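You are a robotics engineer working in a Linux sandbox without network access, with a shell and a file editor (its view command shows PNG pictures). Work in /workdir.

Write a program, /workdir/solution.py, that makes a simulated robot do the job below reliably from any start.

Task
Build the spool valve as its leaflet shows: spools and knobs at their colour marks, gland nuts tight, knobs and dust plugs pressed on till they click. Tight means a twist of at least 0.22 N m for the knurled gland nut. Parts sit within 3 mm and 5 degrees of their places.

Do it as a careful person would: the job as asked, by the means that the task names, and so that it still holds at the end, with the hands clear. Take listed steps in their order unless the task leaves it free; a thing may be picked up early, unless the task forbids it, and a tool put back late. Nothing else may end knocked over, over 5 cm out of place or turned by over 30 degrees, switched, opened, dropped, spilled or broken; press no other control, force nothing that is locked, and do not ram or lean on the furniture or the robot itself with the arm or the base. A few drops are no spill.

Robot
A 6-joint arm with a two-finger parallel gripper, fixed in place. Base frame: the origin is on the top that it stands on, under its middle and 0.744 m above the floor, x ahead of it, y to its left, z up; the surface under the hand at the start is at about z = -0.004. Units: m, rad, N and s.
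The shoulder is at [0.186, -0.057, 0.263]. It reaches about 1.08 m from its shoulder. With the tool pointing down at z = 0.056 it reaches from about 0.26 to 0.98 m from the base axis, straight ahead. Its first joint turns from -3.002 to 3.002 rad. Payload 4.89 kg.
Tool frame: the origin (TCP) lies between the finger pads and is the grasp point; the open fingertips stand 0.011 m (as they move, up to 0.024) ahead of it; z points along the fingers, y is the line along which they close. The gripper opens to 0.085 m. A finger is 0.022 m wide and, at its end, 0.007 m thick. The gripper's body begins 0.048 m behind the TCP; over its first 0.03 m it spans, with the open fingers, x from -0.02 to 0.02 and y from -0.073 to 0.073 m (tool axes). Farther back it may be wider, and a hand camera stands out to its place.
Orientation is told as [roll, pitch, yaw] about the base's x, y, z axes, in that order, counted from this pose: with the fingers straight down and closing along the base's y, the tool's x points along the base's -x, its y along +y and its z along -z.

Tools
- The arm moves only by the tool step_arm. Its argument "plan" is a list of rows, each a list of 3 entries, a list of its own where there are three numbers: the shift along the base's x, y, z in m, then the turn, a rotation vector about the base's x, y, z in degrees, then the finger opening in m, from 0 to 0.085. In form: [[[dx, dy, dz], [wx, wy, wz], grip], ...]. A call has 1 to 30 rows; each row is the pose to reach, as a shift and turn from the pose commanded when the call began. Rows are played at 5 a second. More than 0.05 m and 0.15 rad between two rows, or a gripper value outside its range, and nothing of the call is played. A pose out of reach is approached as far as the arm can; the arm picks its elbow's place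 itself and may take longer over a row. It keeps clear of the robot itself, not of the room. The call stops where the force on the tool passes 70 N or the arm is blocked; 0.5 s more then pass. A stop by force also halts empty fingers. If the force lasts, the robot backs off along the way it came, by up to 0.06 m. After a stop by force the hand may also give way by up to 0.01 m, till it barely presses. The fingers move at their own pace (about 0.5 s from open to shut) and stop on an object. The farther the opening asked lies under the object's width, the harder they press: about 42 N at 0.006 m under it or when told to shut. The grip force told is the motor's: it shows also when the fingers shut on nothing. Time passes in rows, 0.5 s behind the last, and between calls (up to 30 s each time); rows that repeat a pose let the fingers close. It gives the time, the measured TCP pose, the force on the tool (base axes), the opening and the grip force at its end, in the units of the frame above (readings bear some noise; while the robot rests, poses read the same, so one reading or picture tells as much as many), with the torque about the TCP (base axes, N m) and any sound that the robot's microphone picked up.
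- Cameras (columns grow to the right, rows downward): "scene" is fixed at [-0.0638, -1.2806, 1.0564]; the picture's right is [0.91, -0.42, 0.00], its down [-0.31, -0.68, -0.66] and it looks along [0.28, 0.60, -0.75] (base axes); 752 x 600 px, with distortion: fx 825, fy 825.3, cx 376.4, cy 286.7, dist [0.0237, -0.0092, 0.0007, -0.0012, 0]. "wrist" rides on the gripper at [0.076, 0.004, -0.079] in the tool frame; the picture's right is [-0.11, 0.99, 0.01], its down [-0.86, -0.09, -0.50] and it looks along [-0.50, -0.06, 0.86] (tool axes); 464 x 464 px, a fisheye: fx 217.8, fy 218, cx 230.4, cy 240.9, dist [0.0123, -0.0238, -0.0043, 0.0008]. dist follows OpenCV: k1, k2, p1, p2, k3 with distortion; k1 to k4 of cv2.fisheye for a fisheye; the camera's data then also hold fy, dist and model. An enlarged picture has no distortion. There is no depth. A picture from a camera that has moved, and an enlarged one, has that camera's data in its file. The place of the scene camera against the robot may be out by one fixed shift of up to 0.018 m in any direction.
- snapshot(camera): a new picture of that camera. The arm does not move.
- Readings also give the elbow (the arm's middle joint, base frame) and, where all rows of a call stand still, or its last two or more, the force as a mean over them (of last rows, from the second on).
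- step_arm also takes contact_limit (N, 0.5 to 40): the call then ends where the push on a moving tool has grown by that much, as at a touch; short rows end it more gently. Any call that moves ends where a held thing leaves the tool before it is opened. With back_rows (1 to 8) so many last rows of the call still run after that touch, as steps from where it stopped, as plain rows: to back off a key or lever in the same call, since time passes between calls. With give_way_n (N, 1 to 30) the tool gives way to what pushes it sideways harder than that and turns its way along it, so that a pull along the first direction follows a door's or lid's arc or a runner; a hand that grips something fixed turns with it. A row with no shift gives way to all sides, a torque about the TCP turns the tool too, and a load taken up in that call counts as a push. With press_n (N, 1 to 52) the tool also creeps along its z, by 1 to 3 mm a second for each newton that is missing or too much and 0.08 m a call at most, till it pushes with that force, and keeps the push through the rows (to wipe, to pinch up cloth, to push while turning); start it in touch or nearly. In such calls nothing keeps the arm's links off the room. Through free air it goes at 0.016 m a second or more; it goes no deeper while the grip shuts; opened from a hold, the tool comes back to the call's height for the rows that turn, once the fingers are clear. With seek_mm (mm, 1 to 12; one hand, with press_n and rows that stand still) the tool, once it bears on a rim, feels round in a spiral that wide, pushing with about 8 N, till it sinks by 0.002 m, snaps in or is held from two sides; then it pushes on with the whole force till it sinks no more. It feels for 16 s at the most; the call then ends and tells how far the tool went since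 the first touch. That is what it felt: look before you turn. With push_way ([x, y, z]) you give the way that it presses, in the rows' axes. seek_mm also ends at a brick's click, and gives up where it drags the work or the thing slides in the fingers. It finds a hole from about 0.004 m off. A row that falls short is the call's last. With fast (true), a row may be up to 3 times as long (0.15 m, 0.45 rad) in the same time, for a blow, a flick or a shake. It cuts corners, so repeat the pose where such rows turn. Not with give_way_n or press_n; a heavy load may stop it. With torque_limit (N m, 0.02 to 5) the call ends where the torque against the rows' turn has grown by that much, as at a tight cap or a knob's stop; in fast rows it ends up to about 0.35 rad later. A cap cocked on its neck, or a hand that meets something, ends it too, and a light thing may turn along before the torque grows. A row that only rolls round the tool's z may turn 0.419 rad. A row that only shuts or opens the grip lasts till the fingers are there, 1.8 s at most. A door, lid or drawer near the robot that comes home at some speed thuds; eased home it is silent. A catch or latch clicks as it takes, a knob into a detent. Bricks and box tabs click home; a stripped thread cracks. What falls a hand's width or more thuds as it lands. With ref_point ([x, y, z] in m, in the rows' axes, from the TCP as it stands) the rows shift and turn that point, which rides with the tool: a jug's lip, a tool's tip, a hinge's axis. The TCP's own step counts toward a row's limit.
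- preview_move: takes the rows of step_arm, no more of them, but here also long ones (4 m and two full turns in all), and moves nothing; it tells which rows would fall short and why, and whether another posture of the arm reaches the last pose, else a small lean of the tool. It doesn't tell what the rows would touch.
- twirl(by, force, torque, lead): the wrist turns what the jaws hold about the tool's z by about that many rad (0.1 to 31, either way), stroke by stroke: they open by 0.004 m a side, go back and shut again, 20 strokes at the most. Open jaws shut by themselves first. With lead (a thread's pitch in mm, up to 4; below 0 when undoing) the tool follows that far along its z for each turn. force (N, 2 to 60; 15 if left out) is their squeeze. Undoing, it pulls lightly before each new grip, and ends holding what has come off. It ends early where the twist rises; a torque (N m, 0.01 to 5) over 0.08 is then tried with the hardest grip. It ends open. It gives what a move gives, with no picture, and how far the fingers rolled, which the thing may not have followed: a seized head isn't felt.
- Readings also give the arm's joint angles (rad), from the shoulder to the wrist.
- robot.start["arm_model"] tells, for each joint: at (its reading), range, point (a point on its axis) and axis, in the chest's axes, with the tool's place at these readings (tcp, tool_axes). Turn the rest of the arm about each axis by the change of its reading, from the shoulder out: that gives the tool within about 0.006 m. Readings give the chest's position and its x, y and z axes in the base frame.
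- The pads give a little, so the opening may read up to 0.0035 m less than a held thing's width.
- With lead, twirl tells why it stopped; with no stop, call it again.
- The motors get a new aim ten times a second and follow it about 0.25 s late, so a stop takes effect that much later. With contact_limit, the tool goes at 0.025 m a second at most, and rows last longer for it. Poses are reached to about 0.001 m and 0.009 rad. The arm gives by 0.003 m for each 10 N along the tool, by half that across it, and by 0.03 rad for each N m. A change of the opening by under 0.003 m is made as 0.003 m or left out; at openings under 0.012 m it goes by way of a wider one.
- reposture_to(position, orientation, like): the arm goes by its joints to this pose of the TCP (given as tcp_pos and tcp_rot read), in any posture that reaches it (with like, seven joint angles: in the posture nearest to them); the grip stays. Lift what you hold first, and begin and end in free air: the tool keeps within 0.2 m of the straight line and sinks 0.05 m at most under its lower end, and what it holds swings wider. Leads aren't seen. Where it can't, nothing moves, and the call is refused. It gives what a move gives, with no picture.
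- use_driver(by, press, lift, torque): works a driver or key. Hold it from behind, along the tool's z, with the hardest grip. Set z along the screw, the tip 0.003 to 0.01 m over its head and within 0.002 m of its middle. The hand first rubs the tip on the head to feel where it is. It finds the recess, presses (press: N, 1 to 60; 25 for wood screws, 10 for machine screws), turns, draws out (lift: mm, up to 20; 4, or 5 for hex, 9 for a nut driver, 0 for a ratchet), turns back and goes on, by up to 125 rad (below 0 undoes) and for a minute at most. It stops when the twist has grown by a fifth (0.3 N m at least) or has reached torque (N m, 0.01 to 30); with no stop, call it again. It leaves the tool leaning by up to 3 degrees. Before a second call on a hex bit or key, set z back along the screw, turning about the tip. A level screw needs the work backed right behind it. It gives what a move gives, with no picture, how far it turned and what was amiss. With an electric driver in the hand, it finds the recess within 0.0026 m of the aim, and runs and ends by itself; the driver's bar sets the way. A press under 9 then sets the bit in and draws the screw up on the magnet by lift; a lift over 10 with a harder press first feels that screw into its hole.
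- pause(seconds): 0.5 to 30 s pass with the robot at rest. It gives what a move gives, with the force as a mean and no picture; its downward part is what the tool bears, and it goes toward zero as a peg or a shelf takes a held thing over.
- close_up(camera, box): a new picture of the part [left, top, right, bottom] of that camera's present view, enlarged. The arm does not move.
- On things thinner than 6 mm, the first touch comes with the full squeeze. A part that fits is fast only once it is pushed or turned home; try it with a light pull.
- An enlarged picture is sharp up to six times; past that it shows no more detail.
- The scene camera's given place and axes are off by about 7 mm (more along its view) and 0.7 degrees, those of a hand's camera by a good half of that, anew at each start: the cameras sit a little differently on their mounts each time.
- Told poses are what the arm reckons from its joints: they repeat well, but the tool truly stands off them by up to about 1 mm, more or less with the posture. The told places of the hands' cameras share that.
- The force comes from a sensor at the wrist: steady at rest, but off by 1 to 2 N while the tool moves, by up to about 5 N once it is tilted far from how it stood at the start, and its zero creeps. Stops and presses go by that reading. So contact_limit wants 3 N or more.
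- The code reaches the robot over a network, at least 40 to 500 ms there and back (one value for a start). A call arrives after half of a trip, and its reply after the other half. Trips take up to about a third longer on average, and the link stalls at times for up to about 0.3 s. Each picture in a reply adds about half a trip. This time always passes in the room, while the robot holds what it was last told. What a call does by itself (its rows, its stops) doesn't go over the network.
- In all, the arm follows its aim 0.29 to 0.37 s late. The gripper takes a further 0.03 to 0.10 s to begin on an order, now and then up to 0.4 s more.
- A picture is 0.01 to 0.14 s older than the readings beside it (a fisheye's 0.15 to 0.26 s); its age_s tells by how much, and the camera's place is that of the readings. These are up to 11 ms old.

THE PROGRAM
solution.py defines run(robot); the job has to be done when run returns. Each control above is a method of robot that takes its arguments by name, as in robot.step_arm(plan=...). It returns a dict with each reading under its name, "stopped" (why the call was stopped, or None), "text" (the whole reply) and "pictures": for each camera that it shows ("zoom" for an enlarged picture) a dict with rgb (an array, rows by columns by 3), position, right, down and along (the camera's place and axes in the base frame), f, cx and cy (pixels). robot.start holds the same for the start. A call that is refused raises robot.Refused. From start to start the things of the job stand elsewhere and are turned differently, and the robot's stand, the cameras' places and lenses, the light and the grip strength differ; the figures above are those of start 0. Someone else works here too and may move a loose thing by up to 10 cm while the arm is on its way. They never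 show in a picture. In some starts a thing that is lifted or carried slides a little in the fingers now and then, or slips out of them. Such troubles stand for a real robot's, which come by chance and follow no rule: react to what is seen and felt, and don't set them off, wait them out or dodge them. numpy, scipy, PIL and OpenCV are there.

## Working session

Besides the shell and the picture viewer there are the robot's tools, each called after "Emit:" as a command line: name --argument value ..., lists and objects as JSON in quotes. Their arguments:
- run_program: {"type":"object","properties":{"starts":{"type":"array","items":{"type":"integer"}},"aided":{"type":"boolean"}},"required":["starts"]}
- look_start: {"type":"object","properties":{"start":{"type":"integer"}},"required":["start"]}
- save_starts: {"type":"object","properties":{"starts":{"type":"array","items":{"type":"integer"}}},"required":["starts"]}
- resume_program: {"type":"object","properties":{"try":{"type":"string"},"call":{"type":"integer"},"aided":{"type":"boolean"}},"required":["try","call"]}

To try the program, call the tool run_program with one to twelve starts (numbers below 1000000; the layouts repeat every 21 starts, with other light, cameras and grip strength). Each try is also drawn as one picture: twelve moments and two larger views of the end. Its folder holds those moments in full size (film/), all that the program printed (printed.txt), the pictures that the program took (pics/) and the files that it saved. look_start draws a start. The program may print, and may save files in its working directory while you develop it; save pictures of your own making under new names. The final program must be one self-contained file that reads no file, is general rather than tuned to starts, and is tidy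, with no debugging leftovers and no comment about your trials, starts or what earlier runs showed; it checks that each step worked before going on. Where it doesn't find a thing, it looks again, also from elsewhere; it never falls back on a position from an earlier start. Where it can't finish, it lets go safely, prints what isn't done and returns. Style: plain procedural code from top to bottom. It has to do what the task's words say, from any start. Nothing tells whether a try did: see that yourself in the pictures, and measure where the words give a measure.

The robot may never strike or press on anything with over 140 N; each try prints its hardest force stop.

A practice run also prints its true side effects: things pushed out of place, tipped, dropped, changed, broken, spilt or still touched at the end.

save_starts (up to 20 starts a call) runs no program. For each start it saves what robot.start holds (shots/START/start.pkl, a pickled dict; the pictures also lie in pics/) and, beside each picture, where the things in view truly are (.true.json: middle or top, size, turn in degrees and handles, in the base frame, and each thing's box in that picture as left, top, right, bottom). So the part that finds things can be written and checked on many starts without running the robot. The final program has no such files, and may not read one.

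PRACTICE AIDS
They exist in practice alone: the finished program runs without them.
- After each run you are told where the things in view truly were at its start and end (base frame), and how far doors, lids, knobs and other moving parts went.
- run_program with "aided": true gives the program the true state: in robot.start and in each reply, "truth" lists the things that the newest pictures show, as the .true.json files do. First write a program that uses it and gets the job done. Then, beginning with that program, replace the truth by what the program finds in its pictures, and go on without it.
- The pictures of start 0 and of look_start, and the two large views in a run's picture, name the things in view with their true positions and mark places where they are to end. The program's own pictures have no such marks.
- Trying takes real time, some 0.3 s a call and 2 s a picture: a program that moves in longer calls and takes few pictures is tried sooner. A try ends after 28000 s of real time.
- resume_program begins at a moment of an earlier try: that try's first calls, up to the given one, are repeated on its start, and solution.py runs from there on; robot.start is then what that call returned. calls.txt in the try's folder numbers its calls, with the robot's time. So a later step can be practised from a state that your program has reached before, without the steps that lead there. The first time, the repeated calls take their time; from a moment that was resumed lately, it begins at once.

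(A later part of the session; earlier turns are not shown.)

```bash
cd /workdir && cat src/30_arm.py src/40_look.py
```

```text
# ---------------------------------------------------------------- the arm

def tool_axes(heading, tilt=0.0):
    """Tool axes with the camera towards heading; a positive tilt raises the camera's side."""
    return turn(UP * (heading + np.pi)) @ TOOL_DOWN @ turn([0, tilt, 0])


def tool_pose(job):
    axes = Rotation.from_euler("xyz", job["now"]["tcp_rot"]).as_matrix() @ TOOL_DOWN
    return np.array(job["now"]["tcp_pos"]), axes


def tip_reach(gap):
    """How far the fingertips stand ahead of the TCP at an opening."""
    return np.sqrt(0.0575 ** 2 - (gap / 2 - 0.0057) ** 2) - 0.0332


def posture(job, pose):
    """The wrist's roll and the middles of the wrist's three housings, and whether the arm reaches the pose."""
    position, axes = pose
    wrist = position - TOOL_LENGTH * axes[:, 2]
    out = max(apart(wrist, job["shoulder"]), WRIST_OFFSET)
    sideways = level(bearing(wrist - job["shoulder"]) + np.arccos(WRIST_OFFSET / out))
    link = unit(np.cross(axes[:, 2], sideways))
    housings = np.array([wrist, wrist - WRIST_LINK * link, wrist - WRIST_LINK * link - WRIST_OFFSET * sideways])
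    roll = np.arctan2(link @ axes[:, 1], -link @ axes[:, 0])
    span = np.linalg.norm(housings[2] - job["shoulder"])
    reached = ARM_SPAN[0] < span < ARM_SPAN[1] and out > 0.2 and abs(sideways @ axes[:, 2]) < 0.85
    return roll, housings, reached and abs(roll) < ROLL_RANGE


def reaches(job, pose):
    return posture(job, pose)[2]


def take_reply(job, reply):
    job["now"] = reply
    job["heard"] += [line for line in reply["text"].splitlines() if line.startswith("heard")]
    return reply


def play(job, poses, grip=None, **options):
    """Runs the tool through the poses; tells why it stopped early, or None."""
    job["grip"] = job["grip"] if grip is None else float(np.clip(grip, 0, 0.085))
    size = 30 if options else 20
    for first in range(0, len(poses), size):
        chunk = poses[first:first + size]
        position, axes = job["aim"]
        plan = [[(p - position).tolist(), np.degrees(turn_between(axes, a)).tolist(), job["grip"]] for p, a in chunk]
        stopped = take_reply(job, job["robot"].step_arm(plan=plan, **options))["stopped"]
        # Rows count from the commanded pose, which is not told: it is tracked, and drawn to the readings.
        (position, axes), (now, now_axes) = chunk[-1], tool_pose(job)
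        if stopped or np.linalg.norm(now - position) > 0.002:
            job["aim"] = (now, now_axes)
        else:
            job["aim"] = (position + 0.3 * (now - position), turn(0.3 * turn_between(axes, now_axes)) @ axes)
        if stopped:
            return stopped
    return None


def line(job, start, end, step=0.04):
    """Poses from start to end, round the robot's own foot; the wrist rolls the way that its range allows."""
    leans = [Rotation.align_vectors(axes[:, 2], -UP)[0].as_rotvec() for _, axes in (start, end)]
    first, last = (bearing(turn(-lean) @ axes[:, 0]) for lean, (_, axes) in zip(leans, (start, end)))
    swing = wrapped(bearing(end[0] - job["shoulder"]) - bearing(start[0] - job["shoulder"]))
    rough = swing + posture(job, start)[0] - posture(job, end)[0]
    spin = rough + wrapped(last - first - rough)
    angle = abs(spin) + np.linalg.norm(leans[1] - leans[0])
    count = int(max(1, np.ceil(np.linalg.norm(end[0] - start[0]) / step), np.ceil(angle / 0.13)))
    least, poses = min(apart(start[0], job["shoulder"]), apart(end[0], job["shoulder"]), 0.27), []
    for k in np.arange(1, count + 1) / count:
        position = start[0] + (end[0] - start[0]) * k
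        position += level(bearing(position - job["shoulder"])) * max(0.0, least - apart(position, job["shoulder"]))
        poses.append((position, turn(leans[0] + (leans[1] - leans[0]) * k) @ tool_axes(first + spin * k)))
    return poses


def move(job, position, axes=None, step=0.03, rest=0, grip=None):
    end = (position, job["aim"][1] if axes is None else axes)
    return play(job, line(job, job["aim"], end, step) + [end] * rest, grip)


def set_grip(job, opening):
    play(job, [job["aim"]] * 3, opening)


def feel_down(job, z, limit=6.0, step=0.003):
    """Lowers the TCP to z, but stops at a touch; tells whether there was one."""
    end = (at_height(job["aim"][0], z), job["aim"][1])
    return bool(play(job, line(job, job["aim"], end, step), contact_limit=limit))


def rise(job, by, grip=None):
    move(job, job["aim"][0] + UP * by, step=0.015, grip=grip)


# ---------------------------------------------------------------- keeping clear

def new_box(middle, axes, half):
    return {"middle": np.array(middle, float), "axes": axes, "half": np.array(half, float)}


def skin(thing):
    """Points on the surface of a part or a box."""
    if "half" in thing:
        grid = np.stack(np.meshgrid(*(np.linspace(-1, 1, int(h / 0.003) + 2) for h in thing["half"])), -1)
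        return thing["middle"] + (grid[np.abs(grid).max(-1) > 0.999] * thing["half"]) @ thing["axes"].T
    heights = np.linspace(0.001, 0.999, int(thing["length"] / 0.006) + 2) * thing["length"]
    ring = np.array([level(angle) for angle in np.linspace(0, 2 * np.pi, 20, endpoint=False)])
    points = np.concatenate([radius_at(thing, z) * ring + z * UP for z in heights])
    return foot_of(thing) + points @ axes_round(thing["axis"]).T


def surroundings(job, but=None, clutter=True):
    """Points on all that is known to stand on the bench."""
    things = [thing for thing in job["loose"] + job["fitted"] + job["boxes"] + job["rack"] if thing is not but]
    return np.concatenate([job["own"], job["leaflet"], *map(skin, things)] + [job["clutter"]] * clutter)


def hand_boxes(gap):
    """One half of the hand as boxes in tool axes: their lower and upper corners."""
    tip, pad = tip_reach(gap), gap / 2
    return np.array([
        [(-0.011, pad, tip - 0.038), (0.011, pad + 0.008, tip)],
        [(-0.008, pad, tip - 0.04), (0.008, pad + 0.015, tip - 0.016)],
        [(-0.02, pad, tip - 0.05), (0.02, pad + 0.02, tip - 0.036)],
        [(-0.014, pad, tip - 0.06), (0.014, pad + 0.034, tip - 0.041)],
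        [(-0.02, pad, tip - 0.078), (0.02, pad / 2 + 0.053, tip - 0.058)],
        [(-0.02, 0, -0.095), (0.02, pad / 4 + 0.064, -0.048)],
        [(-0.065, 0, -0.13), (0.0, 0.022, -0.077)],
        [(0.0, 0, -0.125), (0.08, 0.012, -0.088)],
        [(0.062, 0, -0.115), (0.106, 0.024, -0.07)]])


def hand_at(pose, gap, margin):
    """Both halves of the hand as boxes at a pose, from the fingertips back."""
    position, axes = pose
    return [new_box(position + axes @ ((low + high) / 2 * [1, side, 1]), axes, (high - low) / 2 + margin)
            for low, high in hand_boxes(gap) for side in (-1, 1)]


def clearance(job, pose, gap, points):
    """The least room that the hand and the wrist have at a pose."""
    position, axes = pose
    local = (points - position) @ axes
    local[:, 1] = np.abs(local[:, 1])
    local = local[(local[:, 0] ** 2 + local[:, 1] ** 2 < 0.15 ** 2) & (local[:, 2] < 0.08)]
    boxes, housings = hand_boxes(gap), posture(job, pose)[1]
    rooms = [0.05, housings[:, 2].min() - 0.07 - job["table"]]
    for low, high in boxes[2:]:
        corners = np.array(list(itertools.product((low[0], high[0]), (-high[1], high[1]), (low[2], high[2]))))
        rooms.append(position[2] + (corners @ axes[2]).min() - job["table"])
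    if len(local):
        beyond = np.maximum(boxes[:, None, 0] - local, local - boxes[:, None, 1])
        rooms.append((np.linalg.norm(np.maximum(beyond, 0), axis=2) + np.minimum(beyond.max(2), 0)).min())
        rooms.append(np.maximum(np.hypot(local[:, 0], local[:, 1]) - 0.043, local[:, 2] + 0.072).min())
    high = points[points[:, 2] > housings[:, 2].min() - 0.12]
    if len(high):
        rooms.append(np.linalg.norm(high - housings[:, None], axis=2).min() - 0.075)
    return float(min(rooms))


def raised(job, pose, gap, points, room=0.015):
    """A pose lifted till the hand has room."""
    position, axes = pose
    while position[2] < job["table"] + 0.4 and clearance(job, (position, axes), gap, points) < room:
        position = position + 0.005 * UP
    return position, axes


def travel(job, position, axes, grip=None, rest=2):
    """Goes up, over all that is in the way, and down to a pose."""
    points, start = surroundings(job), job["aim"]
    gap = max(job["now"]["finger_gap"], grip or 0)
    held = job["held"]
    hang = max(0.025, np.linalg.norm(held["middle"]) + held["length"] / 2 + 0.005) if held else 0.025
    sweep = hang if min(-start[1][2, 2], -axes[2, 2]) < 0.95 else 0.02
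    height = max(min(start[0][2], position[2]), job["table"] + 0.065 + hang)
    for pose in line(job, start, (position, axes), 0.02)[::2] + [(position, axes)]:
        under = points[np.linalg.norm(points[:, :2] - pose[0][:2], axis=1) < 0.02 + sweep, 2]
        height = max(height, under.max(initial=-1) + hang + 0.012)
        height = raised(job, (at_height(pose[0], height), pose[1]), gap, points)[0][2]
    corners = [start, (at_height(start[0], max(height, start[0][2])), start[1]),
               (at_height(position, max(height, position[2])), axes), (position, axes)]
    poses = [pose for a, b in zip(corners, corners[1:]) for pose in line(job, a, b, 0.03 if held else 0.04)]
    return play(job, poses + [(position, axes)] * rest, grip)


# ---------------------------------------------------------------- looking

def camera_over(job, point, heading):
    """The pose, within reach, that brings the wrist camera nearest to a point."""
    inward = unit(at_height(job["shoulder"] - point, 0))
    inward *= 1 if apart(point, job["shoulder"]) > 0.5 else -1
    for shift, swing in itertools.product(np.arange(0, 0.8, 0.02), (0, 0.4, -0.4)):
        axes = tool_axes(heading + swing)
        position = point + shift * inward - axes @ job["mount"][0]
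        if reaches(job, (position, axes)):
            return position, axes
    raise Trouble("no pose to look from is within reach")


def close_picture(job, point, radius):
    """An enlarged wrist picture of what lies within radius of a point."""
    position, axes = tool_pose(job)
    ray = ((point - position) @ axes - job["mount"][0]) @ job["mount"][1]
    size = np.array(job["lens"]["rgb"].shape[1::-1])
    middle = np.clip(fisheye_pixels(job["lens"], ray), 0.1 * size, 0.9 * size)
    half = max(30, job["lens"]["f"] * np.arctan(radius / np.linalg.norm(ray)))
    box = np.r_[np.maximum(middle - half, 0), np.minimum(middle + half, size)]
    return job["robot"].close_up(camera="wrist", box=[int(edge) for edge in box])["pictures"]["zoom"]


def close_view(job, point, radius):
    """The same as a view; it also holds the tool's pose and the fingers that may hide things."""
    picture = close_picture(job, point, radius)
    told, view = as_view(picture), prepare(as_view(picture, job["error"]))
    axes = told["axes"] @ job["mount"][1].T
    position = told["eye"] - axes @ job["mount"][0]
    view["tool"] = (position, axes)
    view["screens"] = hand_at(view["tool"], job["now"]["finger_gap"], 0.0005)[:6]
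    return view


def straighten(job, picture, across, focal=260):
    """A fisheye picture redrawn as seen straight down, its rows along across; the hand is left out."""
    lens = as_view(picture, job["error"])
    down = unit(np.cross(-UP, across))
    view = {"picture": picture, "eye": lens["eye"], "f": focal, "centre": np.full(2, 1.4 * focal),
            "axes": np.stack([across, down, np.cross(across, down)], 1)}
    rays = rays_of(view, np.indices([int(2.8 * focal)] * 2).T) @ lens["axes"]
    pixels = fisheye_pixels(picture, rays)
    size = np.array(picture["rgb"].shape[1::-1])
    view["rgb"] = sample(picture["rgb"], pixels)
    free = cv2.circle(np.zeros(size[::-1], np.uint8), size // 2, int(0.48 * size.min()), 1, -1)
    for box in hand_at((np.zeros(3), np.eye(3)), picture["gap"], 0.002)[:12]:
        rim = fisheye_pixels(picture, (skin(box) - job["mount"][0]) @ job["mount"][1] - job["error"][:3])
        cv2.fillConvexPoly(free, cv2.convexHull(np.int32(rim)), 0)
    view["usable"] = sample(free, pixels)
    return view


def wide_view(job):
    picture = job["robot"].snapshot(camera="wrist")["pictures"]["wrist"]
    return prepare(straighten(job, dict(picture, gap=job["now"]["finger_gap"]), level(0)))


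def tint(rgb):
    """Hue in degrees and saturation of colours."""
    rgb = np.asarray(rgb, np.float32)
    hsv = cv2.cvtColor(rgb.reshape(1, -1, 3), cv2.COLOR_RGB2HSV).reshape(rgb.shape)
    return hsv[..., 0], hsv[..., 1]


def hue_gap(a, b):
    return np.abs((a - b + 180) % 360 - 180)


def name_colours(hues):
    """The three colour names in the order that suits three hues best, and the worst mismatch."""
    order = min(itertools.permutations(HUES), key=lambda names: sum(hue_gap(HUES[n], h) ** 2 for n, h in zip(names, hues)))
    return order, max(hue_gap(HUES[n], h) for n, h in zip(order, hues))
```

```bash
cd /workdir && cat src/60_find.py
```

```text
# ---------------------------------------------------------------- recognising the parts

def blanked(view, things):
    """A view in which the places of the given things count as unseen."""
    usable = view["usable"].copy()
    for thing in things:
        rim = cv2.convexHull(np.int32(np.clip(project(view, skin(thing)), -5000, 5000)))
        cv2.polylines(cv2.fillConvexPoly(usable, rim, 0), [rim], True, 0, 3)
    return dict(view, usable=usable, edges=view["edges"] * usable[..., None])


def faces(views, point):
    """Of many wide views, those that look steeply down at a point."""
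    return [view for view in views if len(views) < 3 or apart(point, view["eye"]) < view["eye"][2] - point[2]]


def scan(views, model, spots, screens=()):
    """How well a part's outline lies on edges, with its middle at each of the spots; 1 is usual."""
    found, length = np.zeros(len(spots)), np.zeros(len(spots))
    tiles = np.unique(np.floor(spots[:, :2] / 0.05) @ [1, 1000], return_inverse=True)[1]
    for tile in np.split(np.argsort(tiles), np.cumsum(np.bincount(tiles))[:-1]):
        centre = spots[tile].mean(0)
        for view in faces(views, centre):
            on_edges, in_view = match(view, dict(model, middle=centre), spots[tile] - centre, screens)
            found[tile] += on_edges
            length[tile] += in_view
    return found / (length + 0.06) / USUAL_SCORE[model["kind"]]


def paint_of(job, views, part):
    """A part's colour as seen: that of its upper surface, or of the band if it is a spool."""
    points = skin(part)
    along = (points - foot_of(part)) @ part["axis"]
    points += 0.3 * (foot_of(part) + np.outer(along, part["axis"]) - points)
    if part["kind"] == "spool":
        points = points[np.abs(along / part["scale"] - BAND_HEIGHT) < 0.004]
    else:
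        points = points[points[:, 2] > points[:, 2].max() - 0.003]
    colours = [np.zeros((1, 3))]
    for view in faces(views, part["middle"]):
        pixels, seen = project(view, points), in_sight(points, view["eye"], job["boxes"][:1])
        colours.append(sample(view["shades"], pixels)[seen & (sample(view["usable"], pixels) > 0)])
    return np.median(np.concatenate(colours), 0) / job["white"]


def looks_right(job, views, part):
    """Whether the colour seen at a part's place suits its kind."""
    paint = paint_of(job, views, part)
    hue, saturation = tint(paint)
    middle, spread, least, most = PAINTS[part["colour"] or part["kind"]]
    if part["kind"] == "spool":
        least = 0.12
    if lies(part) and part["kind"] in ("sleeve", "bush"):
        middle, spread, least, most = middle + spread, 2 * spread, least / 2, 1.0
    return paint.max() > 12 and hue_gap(hue, middle) <= spread and least <= saturation <= most


def rest_axes(kind, slopes=(0,)):
    """The ways a part may point: upright, upside down, or lying at one of the slopes."""
    angles = np.linspace(0, 2 * np.pi, 72 if kind == "spool" else 24, endpoint=False)
    axes = [UP] + [-UP] * (kind != "spool")
    axes += [np.cos(slope) * level(angle) + np.sin(slope) * UP for slope in slopes for angle in angles]
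    return [axis for axis in axes if kind not in SYMMETRIC or axis @ [1e-6, 1e-3, 1] > 0]


def rack_screen(job, part):
    """What hides the foot of a spool that stands in its rack."""
    if part["kind"] != "spool" or lies(part):
        return []
    return [new_box(at_height(part["middle"], job["table"]), np.eye(3), [2, 2, RACK_HEIGHT * job["scale"]])]


def rested(job, part, axis, floor):
    """A part turned to an axis and resting at the height of a floor."""
    part = dict(part, axis=axis, floor=floor)
    height = floor + depth_under(part) + RACK_FLOOR * job["scale"] * len(rack_screen(job, part))
    return dict(part, middle=at_height(part["middle"], height))


def missing(job):
    """Kind and colour of each part that is neither fitted nor known to lie about."""
    wanted = [(seat["kind"], seat["colour"]) for seat in job["seats"]]
    for part in job["loose"] + job["fitted"]:
        if (part["kind"], part["colour"]) in wanted:
            wanted.remove((part["kind"], part["colour"]))
    return wanted


def candidates(job, views, grid, fallen):
    """Missing parts that the views seem to show over a grid of places, each with its score."""
    found = []
    for kind in (kind for kind in ORDER if kind in dict(missing(job))):
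        models = [rested(job, new_part(kind, job["scale"], grid[0, 0]), axis, grid[0, 0, 2])
                  for axis in (rest_axes(kind) if fallen else [UP])]
        scores = np.array([scan(views, model, grid.reshape(-1, 3) + model["middle"] - grid[0, 0],
                                rack_screen(job, model)).reshape(grid.shape[:2]) for model in models])
        best, which = scores.max(0), scores.argmax(0)
        peaks = np.argwhere((best == maximum_filter(best, 9)) & (best > 0.35))
        for cell in sorted(map(tuple, peaks), key=lambda cell: -best[cell])[:120]:
            model = models[which[cell]]
            for colour in {colour for name, colour in missing(job) if name == kind}:
                part = dict(model, middle=at_height(grid[cell], model["middle"][2]), score=best[cell], colour=colour)
                found += [part] * bool(looks_right(job, views, part))
    return sorted(found, key=lambda part: -part["score"])


def coarse(view, by):
    """A close view made smaller, in which edges are found from farther off."""
    return prepare({**view, "rgb": cv2.resize(view["rgb"], None, fx=1 / by, fy=1 / by, interpolation=cv2.INTER_AREA),
                    "usable": cv2.resize(view["usable"], None, fx=1 / by, fy=1 / by),
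                    "f": view["f"] / by, "centre": (view["centre"] + 0.5) / by - 0.5})


def best_places(views, models, shifts, screens=(), by=3):
    """Each model at the shift that suits some close views best; the best model comes first."""
    views, placed = [coarse(view, by) for view in views], []
    for model in models:
        found, length = np.sum([match(view, model, shifts, screens, 0.002) for view in views], 0)
        scores = found / (length + 0.03)
        placed.append(dict(model, middle=model["middle"] + shifts[scores.argmax()], score=scores.max()))
    return sorted(placed, key=lambda part: -part["score"])


def lattice(first, second, reach, step=0.001):
    """Shifts in two directions."""
    steps = np.arange(-reach, reach + step / 2, step)
    return np.array(list(itertools.product(steps, steps))) @ [first, second]


def locate(job, part):
    """A loose part's exact place from a close view; None if it is not there as it was thought to be."""
    view = close_view(job, part["middle"], part["length"] / 2 + 0.032)
    screens, flat = job["boxes"][:1] + rack_screen(job, part), np.eye(3)[:2]
    axes = [turn(UP * 0.05 * k) @ part["axis"] for k in range(-3, 4)] if lies(part) else [part["axis"]]
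    axes += [-part["axis"]] * (part["kind"] in ("nut", *PRESSED) and "inspected" not in part)
    seen = best_places([view], [dict(part, axis=axis) for axis in axes], lattice(*flat, 0.012), screens)[0]
    seen = refine([view], seen, flat, [UP] * lies(part), screens)
    dbg("LOCATE", seen, "moved", (seen["middle"] - part["middle"]) * 1000, tint(paint_of(job, [view], seen)))
    fits = seen["fit"] > 0.65 * part.get("inspected", 1) and seen["axis"] @ part["axis"] > 0
    return seen if fits and looks_right(job, [view], seen) else None


def look_from(job, place):
    """Brings the camera to a place, or as near as is safe; behind the body the hand turns away from the leaflet."""
    behind = (place - job["origin"]) @ job["axes"][:, 1]
    place = place - job["axes"][:, 1] * max(0.0, behind - 0.18)
    pose = camera_over(job, place, job["front"] + np.pi * (behind > 0.1))
    travel(job, *raised(job, pose, 0, surroundings(job)), grip=0, rest=4)


def inspect(job, lead):
    """Looks at a doubtful find from four sides; gives the part as it rests there, or None."""
    views, floor = [], lead["floor"]
    for corner in itertools.product((-0.045, 0.045), repeat=2):
        look_from(job, at_height(lead["middle"], floor + 0.18) + job["axes"][:, 1::-1] @ corner)
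        views.append(close_view(job, lead["middle"], lead["length"] / 2 + 0.04))
    near = [thing for thing in job["loose"] + job["fitted"] if apart(thing["middle"], lead["middle"]) < 0.05]
    screens = job["boxes"][:1] + job["rack"] + near
    models = [rested(job, lead, axis, floor) for axis in rest_axes(lead["kind"], (-0.6, -0.3, 0, 0.3, 0.6))]
    models = best_places(views, models, lattice(*np.eye(3)[:2], 0.018, 0.0015), job["boxes"][:1] + job["rack"], 5)
    fits = [refine(views, model, np.eye(3), axes_round(model["axis"]).T[:2], screens) for model in models[:8]]
    part = max(fits, key=lambda part: part["fit"])
    dbg("INSPECT", lead, "->", part, looks_right(job, views, part), [p["fit"] for p in fits])
    if not lies(part):
        part["axis"] = UP * (1 if part["kind"] in SYMMETRIC else np.sign(part["axis"][2]))
    return dict(part, inspected=part["fit"]) if part["fit"] > 0.6 and looks_right(job, views, part) else None


# ---------------------------------------------------------------- searching the bench

def overlaps(part, other):
    """Whether the axis of one part runs through the other."""
    for first, second in ((part, other), (other, part)):
        local = (np.linspace(foot_of(first), top_of(first), 9) - second["middle"]) @ axes_round(second["axis"])
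        beyond = np.maximum(np.hypot(*local.T[:2]) - second["radius"], np.abs(local[:, 2]) - second["length"] / 2)
        if beyond[1:-1].min() < 0.001:
            return True
    return False


def is_new(job, part):
    known = any(overlaps(part, other) for other in job["loose"] + job["fitted"])
    return not known and (part["kind"], part["colour"]) in missing(job)


def doubts(job, part):
    """How often a part of this kind was thought to be at this place, but was not."""
    return sum(overlaps(part, other) for other in job["doubted"] if other["kind"] == part["kind"])


def list_standing(job, views, grid):
    """Adds the missing parts that plainly stand on the bench to the loose ones."""
    for part in candidates(job, [blanked(view, job["boxes"][:1]) for view in views], grid, False):
        if part["score"] > 0.8 and is_new(job, part) and not doubts(job, part):
            job["loose"].append(part)
            dbg("FOUND", part)


def follow_leads(job, views, grid):
    """Inspects the likeliest places for parts that are still missing: fallen, faint, on the body or on the rack."""
    views = [blanked(view, job["loose"] + [part for part in job["fitted"] if part["kind"] not in SUNK]) for view in views]
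    leads = candidates(job, [blanked(view, job["boxes"][:1]) for view in views], grid, True)
    for box in job["boxes"][:1] + job["rack"]:
        leads = [lead for lead in leads if rack_screen(job, lead) or not inside(box, lead["middle"])]
        leads += candidates(job, views, new_grid(box["middle"] + UP * box["half"][2], box["axes"], box["half"]), True)
    for lead in leads:
        before = scan(job["backdrop"], lead, lead["middle"] + lattice(*np.eye(3)[:2], 0.002), rack_screen(job, lead))
        lead["score"] -= 0.8 * max(before.max(), 0.25 * lies(lead)) + 0.1 * doubts(job, lead)
    tried = []
    for lead in sorted(leads, key=lambda lead: -lead["score"]):
        if len(tried) < 5 and lead["score"] > 0.15 and is_new(job, lead) and not any(overlaps(lead, t) for t in tried):
            part = inspect(job, lead)
            if part and is_new(job, part):
                job["loose"].append(part)
            else:
                tried.append(lead)
    job["doubted"] += tried
    tidy_clutter(job)


def stereo_points(job, first, second):
    """Points that stand above the bench, from two wide views taken side by side."""
    base = second["eye"] - first["eye"]
    left, right = (straighten(job, view["picture"], unit(base), 170) for view in (first, second))
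    span = left["f"] * np.linalg.norm(base)
    least, count = int(span / (left["eye"][2] - job["table"] + 0.03)), 128
    pair = []
    for view in (left, right):
        dimmed = np.log(np.float32(view["rgb"]) + 25)
        detail = np.uint8(np.clip(128 + 150 * (dimmed - cv2.GaussianBlur(dimmed, (0, 0), 6)), 0, 255))
        pair.append(cv2.copyMakeBorder(detail, 0, 0, least + count, 0, cv2.BORDER_CONSTANT))
    matcher = cv2.StereoSGBM_create(least, count, 5, P1=600, P2=2400, disp12MaxDiff=1, uniquenessRatio=15,
                                    speckleWindowSize=60, speckleRange=1)
    shifts = matcher.compute(*pair)[:, least + count:] / 16
    edges = prepare(left)["edges"]
    strength = np.linalg.norm(edges, axis=2)
    rows, columns = np.nonzero((shifts > least) & (strength > 0.7) & (edges[..., 0] > -0.9 * strength))
    pixels, shifts = np.stack([columns, rows], 1), shifts[rows, columns]
    points = left["eye"] + rays_of(left, pixels) * (span / shifts)[:, None]
    seen = (columns > shifts) & (right["usable"][rows, np.maximum(columns - shifts, 0).astype(int)] > 0)
    return points[seen & (points[:, 2] > job["table"] + 0.018)]


def tidy_clutter(job):
    """Takes the points that belong to known things out of the clutter."""
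    for thing in job["loose"] + job["boxes"]:
        distances = cKDTree(skin(thing)[:, :2]).query(job["clutter"][:, :2])[0]
        job["clutter"] = job["clutter"][distances > max(0.012, thing.get("radius", 0.025))]


def map_clutter(job, views):
    """Points on the other things on the bench; each is seen by two pairs of views."""
    pairs = [(a, b) for a, b in itertools.combinations(views, 2) if 0.05 < apart(a["eye"], b["eye"]) < 0.21]
    cells = [np.unique(np.round(stereo_points(job, *pair) / 0.004), axis=0) for pair in pairs]
    cells, counts = np.unique(np.concatenate(cells), axis=0, return_counts=True)
    job["clutter"] = cells[counts > 1] * 0.004
    tidy_clutter(job)


def place_leaflet(job):
    """Puts the whole leaflet among the obstacles; the clutter holds only its lower part."""
    foot = at_height(job["origin"], job["table"])
    along, back, up = ((job["clutter"] - foot) @ job["axes"]).T
    on_it = (back > 0.15) & (up > 0.04) & (np.abs(along) < 0.3)
    if on_it.sum() > 100:
        a, b, c = least_squares(lambda x: (x[0] * along + x[1] * up + x[2] - back)[on_it], [0, 0.5, 0.2],
                                loss="cauchy", f_scale=0.004).x
        along, up = np.mgrid[along[on_it].min() - 0.02:along[on_it].max() + 0.03:0.01, 0:0.3:0.01].reshape(2, -1)
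        job["leaflet"] = foot + np.stack([along, a * along + b * up + c, up], 1) @ job["axes"].T


def place_rack(job):
    """Puts the rack among the obstacles, under the three spools that stand in it."""
    spools = np.array([part["middle"] for part in job["loose"] if rack_screen(job, part)])
    if len(spools) == 3:
        first, last = max(itertools.combinations(spools, 2), key=lambda pair: apart(*pair))
        if apart(first, last) < 0.13:
            job["rack"] = [new_box(at_height(spools.mean(0), job["table"]), turn(UP * bearing(last - first)),
                                   [0.75 * apart(first, last), 0.02, RACK_HEIGHT * job["scale"]])]


def new_grid(centre, axes, half):
    u, v = np.meshgrid(np.arange(-half[0], half[0], 0.002), np.arange(-half[1], half[1], 0.002))
    return centre + np.dstack([u, v]) @ axes[:, :2].T


def wide_views(job, places, height):
    views = []
    for place in places:
        look_from(job, at_height(place, job["table"] + height))
        views.append(wide_view(job))
    return views


def survey(job, widen=0.0):
    """Looks over the whole bench and lists the loose parts and the clutter anew."""
    row = np.arange(-0.32 - widen, 0.41 + widen, 0.08)
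    places = [on_body(job, u, -0.11 - widen, 0) for u in row] + [on_body(job, u, 0.085, 0) for u in row[::-1]]
    views = wide_views(job, places, 0.27)
    grid = new_grid(on_body(job, 0.04, -widen, -BODY_HEIGHT), job["axes"], (0.5 + widen, 0.26 + widen))
    job["loose"] = []
    list_standing(job, views, grid)
    map_clutter(job, views)
    place_leaflet(job)
    follow_leads(job, views, grid)
    place_rack(job)
    job["backdrop"] = job["backdrop"] or [blanked(view, job["loose"]) for view in views if not missing(job)]
    job["places"] += [part["middle"][:2] for part in job["loose"]]


def look_round(job, point):
    """Looks again at the bench near a point, where something has moved or fallen."""
    shifts = ((-0.06, -0.07), (0.06, -0.07), (0.06, 0.05), (-0.06, 0.05))
    views = wide_views(job, [point + job["axes"][:, :2] @ shift for shift in shifts], 0.25)
    grid = new_grid(at_height(point, job["table"]), job["axes"], (0.2, 0.2))
    job["loose"] = [part for part in job["loose"] if apart(part["middle"], point) > 0.12]
    list_standing(job, views, grid)
    follow_leads(job, views, grid)
    place_rack(job)
    dbg("TRUTH", [(t["name"], t["centre"], t["tilt"]) for t in _TRUTH if t["tilt"] > 5], "missing", missing(job))
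```

```bash
cd /workdir && cat src/70_pick.py
```

```text
# ---------------------------------------------------------------- planning a hold

def in_tool(part, pose):
    position, axes = pose
    return dict(part, middle=(part["middle"] - position) @ axes, axis=part["axis"] @ axes)


def in_base(part, pose):
    position, axes = pose
    return dict(part, middle=position + axes @ part["middle"], axis=axes @ part["axis"])


def near(points, place, reach):
    return points[np.linalg.norm(points[:, :2] - place[:2], axis=1) < reach]


def finger_depth(axes, gap):
    """How far the fingers' lowest corner lies under the TCP."""
    return -axes[2, 2] * tip_reach(gap) + 0.011 * abs(axes[2, 0])


def grasp_pose(part, axes, height, past, aside=0.0):
    """The tool's pose with the pads on a part at a height over its foot, clear of what it rests on."""
    position = foot_of(part) + height * part["axis"] - axes @ [aside, 0, tip_reach(part["width"]) - past]
    lowest = part["middle"][2] - depth_under(part) + 0.002 + finger_depth(axes, part["width"])
    return at_height(position, max(position[2], lowest)), axes


def side_holds(job, part, tilt):
    """The holds on a part's side at one tilt of the hand: their merit, the pose and the part in tool axes."""
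    headings = bearing(part["axis"]) + np.array([0, np.pi]) if lies(part) else job["front"] + np.arange(36) * np.pi / 18
    ends = (1, -1) if lies(part) and part["kind"] in SYMMETRIC else (1,)
    holds = np.array(HOLDS[part["kind"]][:3 if lies(part) else 1]) * part["scale"] / 1000
    for (rank, (height, past, low, high)), end in itertools.product(enumerate(holds), ends):
        turned = dict(part, axis=end * part["axis"], width=2 * radius_at(part, height))
        for heading, aside in itertools.product(headings, (0, 0.007, -0.007)):
            pose = grasp_pose(turned, tool_axes(heading, tilt), height, past, aside)
            held = in_tool(turned, pose)
            x, _, z = (foot_of(held) + np.outer(np.arange(low, high, 0.0005), held["axis"])).T
            bite = 0.0005 * np.sum((np.abs(x) < 0.0105) & (z < tip_reach(held["width"])))
            if bite > 0.003:
                yield 300 * min(bite - 0.008, 0) - 120 * abs(aside) - rank, pose, held


def end_holds(part, tilt):
    """The same for holds on the two ends of a lying part, which serve to move it."""
    if abs(part["axis"][2]) < 0.25 and part["length"] < 0.06:
        part = dict(part, width=part["length"])
        for side, aside in itertools.product((1, -1), (0, 0.005, -0.005)):
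            axes = tool_axes(bearing(part["axis"]) + side * np.pi / 2, tilt)
            pose = grasp_pose(part, axes, part["length"] / 2, 0.007, aside)
            yield -1 - 120 * abs(aside), pose, in_tool(part, pose)


def room_for(job, pose, opening, points):
    """The least room on the way down to a pose; less than none if it is out of reach."""
    position, axes = pose
    if not reaches(job, pose) or not reaches(job, (position + 0.12 * UP, axes)):
        return -1.0
    room = clearance(job, pose, opening, points)
    return min(room, clearance(job, (position + 0.03 * UP, axes), opening, points)) if room > 0 else room


def grasps(job, part, but):
    """For each way in which a part can sit in the fingers the best grasp; the best of them comes first."""
    known, clutter = (near(points, part["middle"], 0.35) for points in (surroundings(job, but, False), job["clutter"]))
    ways, distinct = [], {}
    for tilt in np.radians([0, 10, -10, 20, -20, 30, -30, 40, -40, 50, 58]):
        holds = [*side_holds(job, part, tilt), *end_holds(part, tilt)]
        for (merit, pose, held), spare in itertools.product(holds, (0.016, 0.007)):
            opening = held["width"] + spare
            room = room_for(job, pose, opening, known)
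            if room > 0.0005:
                failures = sum(apart(pose[0], position) < 0.015 and np.trace(pose[1].T @ axes) > 2.85
                               for position, axes in job["failed"])
                merit += (600 * min(room, 0.006) + 100 * min(room, 0.015) + 60 * spare - 5 * abs(tilt) - 4 * failures
                          + 300 * np.clip(clearance(job, pose, opening, clutter), -0.002, 0.012)
                          - 0.4 * abs(wrapped(bearing(pose[1][:, 0]) - job["front"])))
                ways.append({"merit": merit, "part": part, "pose": pose, "opening": opening, "held": held})
        if part["axis"][2] > 0.99 and any(way["merit"] > 7.5 - 5 * abs(tilt) for way in ways):
            break
    for way in sorted(ways, key=lambda way: -way["merit"]):
        distinct.setdefault(tuple(np.round([*way["held"]["axis"] * 10, *way["held"]["middle"] * 200])), way)
    return list(distinct.values())


def by_ends(held):
    return abs(held["axis"][1]) > 0.7


def setting_pose(held, heading, foot, slope=np.pi / 2):
    """The tool's pose that puts a held part's foot at a point, its axis rising by slope."""
    lean = np.arctan2(held["axis"][0], -held["axis"][2])
    tilt = min((wrapped(lean + side * (np.pi / 2 - slope)) for side in (-1, 1)), key=abs)
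    axes = tool_axes(heading, 0 if by_ends(held) else tilt)
    return foot - axes @ foot_of(held), axes


def release_pose(held, heading, seat):
    """The tool's lowest pose over a seat: the part is home, or the fingers are just over the mouth."""
    position, axes = setting_pose(held, heading, seat["home"])
    lowest = seat["mouth"][2] + 0.0015 + finger_depth(axes, held["width"])
    return at_height(position, max(position[2], lowest)), axes


def seat_heading(job, held, seat, leeway=0.0):
    """The heading with which a held part is best brought to its seat; None if it cannot go in like that."""
    steepest = leeway + (0.85 if held["kind"] == "spool" else 0.4)
    if -held["axis"][2] < np.cos(steepest) or foot_of(in_base(held, release_pose(held, 0, seat)))[2] > seat["inside"][2]:
        return None
    points, ways = near(surroundings(job), seat["home"], 0.4), []
    points = points[np.linalg.norm(points[:, :2] - seat["home"][:2], axis=1) > 0.022]
    for swing in np.radians(np.arange(-180, 180, 15)):
        pose, opening = release_pose(held, job["front"] + swing, seat), held["width"] + 0.01
        room = clearance(job, pose, opening, points[points[:, 2] > seat["mouth"][2] + 0.002])
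        if reaches(job, pose) and room > 0.002 and clearance(job, pose, opening, points) > 0.0005:
            ways.append((min(room, 0.008) - 0.002 * abs(swing), job["front"] + swing))
    return max(ways)[1] if ways else None


def direct_way(job, ways, seat):
    """The best of some grasps from which a part can go straight to its seat; or None."""
    return next((way for way in ways if seat_heading(job, way["held"], seat) is not None), None)


def free_places(job, points):
    """A few places with much room, on the bench between where the parts stood and the robot's foot."""
    places = at_height(job["origin"], job["table"]) + lattice(*job["axes"].T[:2], 0.42, 0.02)
    places = places[Delaunay([*job["places"], (0, 0)]).find_simplex(places[:, :2]) >= 0]
    tall = points[points[:, 2] > job["table"] + 0.04]
    merits = (np.minimum(cKDTree(points[:, :2]).query(places[:, :2])[0], 0.07)
              + np.minimum(cKDTree(tall[:, :2]).query(places[:, :2])[0], 0.15) / 3
              - 0.1 * np.abs(np.linalg.norm((places - job["shoulder"])[:, :2], axis=1) - 0.52))
    chosen = []
    for place in places[np.argsort(-merits)]:
        if len(chosen) < 5 and all(apart(place, other) > 0.07 for other in chosen):
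            chosen.append(place)
    return chosen


def resting_pose(job, held, heading, place, slope):
    """The tool's pose that sets a held part down on the bench, its axis rising by slope."""
    position, axes = setting_pose(held, heading, place, slope)
    part = in_base(held, (position, axes))
    position = position + at_height(place, job["table"] + depth_under(part)) - part["middle"]
    return at_height(position, max(position[2], job["table"] + 0.001 + finger_depth(axes, held["width"]))), axes


def staged_way(job, ways, slopes):
    """The best of some grasps from which a part can be set down at a free place, at the first slope that will do."""
    if not ways:
        return None
    points = surroundings(job, ways[0]["part"])
    for slope, place in itertools.product(slopes, free_places(job, points)):
        close, plans = near(points, place, 0.4), []
        for way, heading in itertools.product(ways, np.radians(np.arange(0, 360, 20))):
            pose = resting_pose(job, way["held"], heading, place, slope)
            tilt = np.arccos(min(1, -pose[1][2, 2]))
            if tilt > 1.05 or (slope and by_ends(way["held"])):
                continue
            room, staged = room_for(job, pose, way["opening"], close), in_base(way["held"], pose)
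            fall = staged["middle"][2] - depth_under(staged) - job["table"]
            if room > 0.004:
                plans.append(dict(way, merit=way["merit"] + 200 * min(room, 0.015) - 700 * fall - 5 * tilt,
                                  stage=(heading, place, slope), staged=dict(staged, middle=staged["middle"] - UP * fall)))
        for plan in sorted(plans, key=lambda plan: -plan["merit"])[:18]:
            if slope or any(-way["held"]["axis"][2] > 0.75 and way["merit"] > 2
                            for way in grasps(job, plan["staged"], plan["part"])):
                return plan
    return None


def best_way(job, parts, seat):
    """A grasp that takes one of the parts to its seat, or else stands it up, or else moves it or its neighbour."""
    options = [grasps(job, part, part) for part in parts]
    plans = [direct_way(job, ways, seat) for ways in options]
    if not any(plans):
        upright = [np.pi / 2] * (seat["kind"] != "spool")
        plans = [staged_way(job, ways, upright + [0, -np.pi / 2]) for ways in options]
    if not any(plans):
        others = [other for other in job["loose"] if 0 < apart(other["middle"], parts[0]["middle"]) < 0.09]
        plans = [staged_way(job, grasps(job, other, other), [np.pi / 2, 0]) for other in others if other["kind"] != "spool"]
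    return max(filter(None, plans), key=lambda plan: plan["merit"], default=None)


# ---------------------------------------------------------------- taking a part

def sees(job, pose, part):
    """Whether neither the body nor the rack hides a part from the wrist camera at a pose."""
    points = skin(part)
    points = points[points[:, 2] > points[:, 2].max() - 0.012][::3]
    return in_sight(points, pose[0] + pose[1] @ job["mount"][0], job["boxes"][:1] + job["rack"]).mean() > 0.9


def hover_over(job, way, axes):
    part = way["part"]
    top = max(job["table"] + 0.06, part["middle"][2] + depth_under(part) + 0.012)
    return at_height(way["pose"][0], top + finger_depth(axes, way["opening"]))


def approach(job, way):
    """Looks at a part from above its grasp and brings the two up to date; tells whether it was seen there."""
    part, (position, axes) = way["part"], way["pose"]
    upright, points = tool_axes(bearing(axes[:, 0])), surroundings(job, part)
    spot = at_height(part["middle"], hover_over(job, way, upright)[2])
    poses = [raised(job, (spot - back * upright[:, 0], upright), way["opening"], points, 0.008 if back else 0.001)
             for back in (0, 0.025, 0.05, 0.075, 0.1)[2 * lies(part):]]
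    poses = [pose for pose in poses if reaches(job, pose) and sees(job, pose, part)] or poses
    travel(job, *poses[0], grip=way["opening"], rest=4)
    seen = locate(job, part)
    if seen:
        swing = turn(UP * wrapped(bearing(seen["axis"]) - bearing(part["axis"])) * lies(part))
        way["pose"] = (seen["middle"] + swing @ (position - part["middle"]), swing @ axes)
        part.update(seen)
    return bool(seen)


def holding(job):
    return bool(job["held"]) and abs(job["now"]["finger_gap"] - job["held"]["width"]) < 0.003


def let_go(job, lift):
    set_grip(job, max(job["held"]["width"], job["now"]["finger_gap"]) + 0.009)
    job["held"] = None
    rise(job, lift)


def take(job, way):
    """Lowers the open fingers round a part and grips it; tells whether it is held."""
    position, axes = way["pose"]
    hover = hover_over(job, way, axes)
    if np.linalg.norm(hover - job["aim"][0]) < 0.004 and np.trace(axes.T @ job["aim"][1]) > 2.99:
        move(job, hover - 0.004 * UP, axes, rest=1)
    else:
        travel(job, hover, axes, rest=4)
    touched = feel_down(job, position[2], 5, 0.005)
    if np.linalg.norm(tool_pose(job)[0] - position) > (0.0025 if touched else 0.005):
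        rise(job, hover[2] - job["aim"][0][2])
        return False
    set_grip(job, 0)
    job["held"] = held = in_tool(in_base(way["held"], way["pose"]), tool_pose(job))
    if not holding(job):
        let_go(job, hover[2] - job["aim"][0][2])
        return False
    job["loose"] = [other for other in job["loose"] if other is not way["part"]]
    dbg("HELD", job["held"])
    held.update(middle=held["middle"] * [1, 0, 1], axis=unit(held["axis"] * ([0, 1, 0] if by_ends(held) else [1, 0, 1])))
    return True


def check_hold(job):
    """Sees how the part now sits between the fingers; tells whether it is still there."""
    if not holding(job):
        return False
    part = in_base(job["held"], tool_pose(job))
    view = close_view(job, part["middle"], part["length"] / 2 + 0.026)
    part, (x, y, z) = in_base(job["held"], view["tool"]), view["tool"][1].T
    same = refine([view], part, [x, y])
    models = [dict(part, axis=turn(y * angle) @ part["axis"]) for angle in np.arange(-10, 11) * 0.03]
    slid = [refine([view], model, [x, y, z], [y]) for model in [same, *best_places([view], models, lattice(x, z, 0.012))[:6]]]
    best = max(slid, key=lambda seen: seen["fit"] - 5 * np.linalg.norm(seen["middle"] - part["middle"]))
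    a, b, c = (in_tool(p, view["tool"]) for p in (same, slid[0], best))
    dbg("HOLD", part["kind"], *[((p["middle"] - job["held"]["middle"]) * 1000).round(2) for p in (a, b, c)], "lean",
        np.degrees([np.cross(a["axis"], p["axis"])[1] for p in (b, c)]).round(1), "fit", a["fit"], b["fit"], c["fit"])
    best = best if best["fit"] > same["fit"] + 0.08 else same
    if best["fit"] > 0.4:
        job["held"] = in_tool(best, view["tool"])
    return True


def set_down(job, heading, place, slope):
    """Puts the held part on the bench; tells whether it was still there to put."""
    position, axes = resting_pose(job, job["held"], heading, place, slope)
    if travel(job, position + 0.02 * UP, axes, rest=4) or not check_hold(job):
        return False
    position, axes = resting_pose(job, job["held"], heading, place, slope)
    move(job, position + 0.012 * UP, axes)
    feel_down(job, position[2] - 0.0005, 4, 0.002)
    part = in_base(job["held"], (position, axes))
    job["loose"].append(dict(part, middle=at_height(part["middle"], job["table"] + depth_under(part)), floor=job["table"]))
    dbg("SET", job["loose"][-1])
    let_go(job, 0.05)
    return True
```

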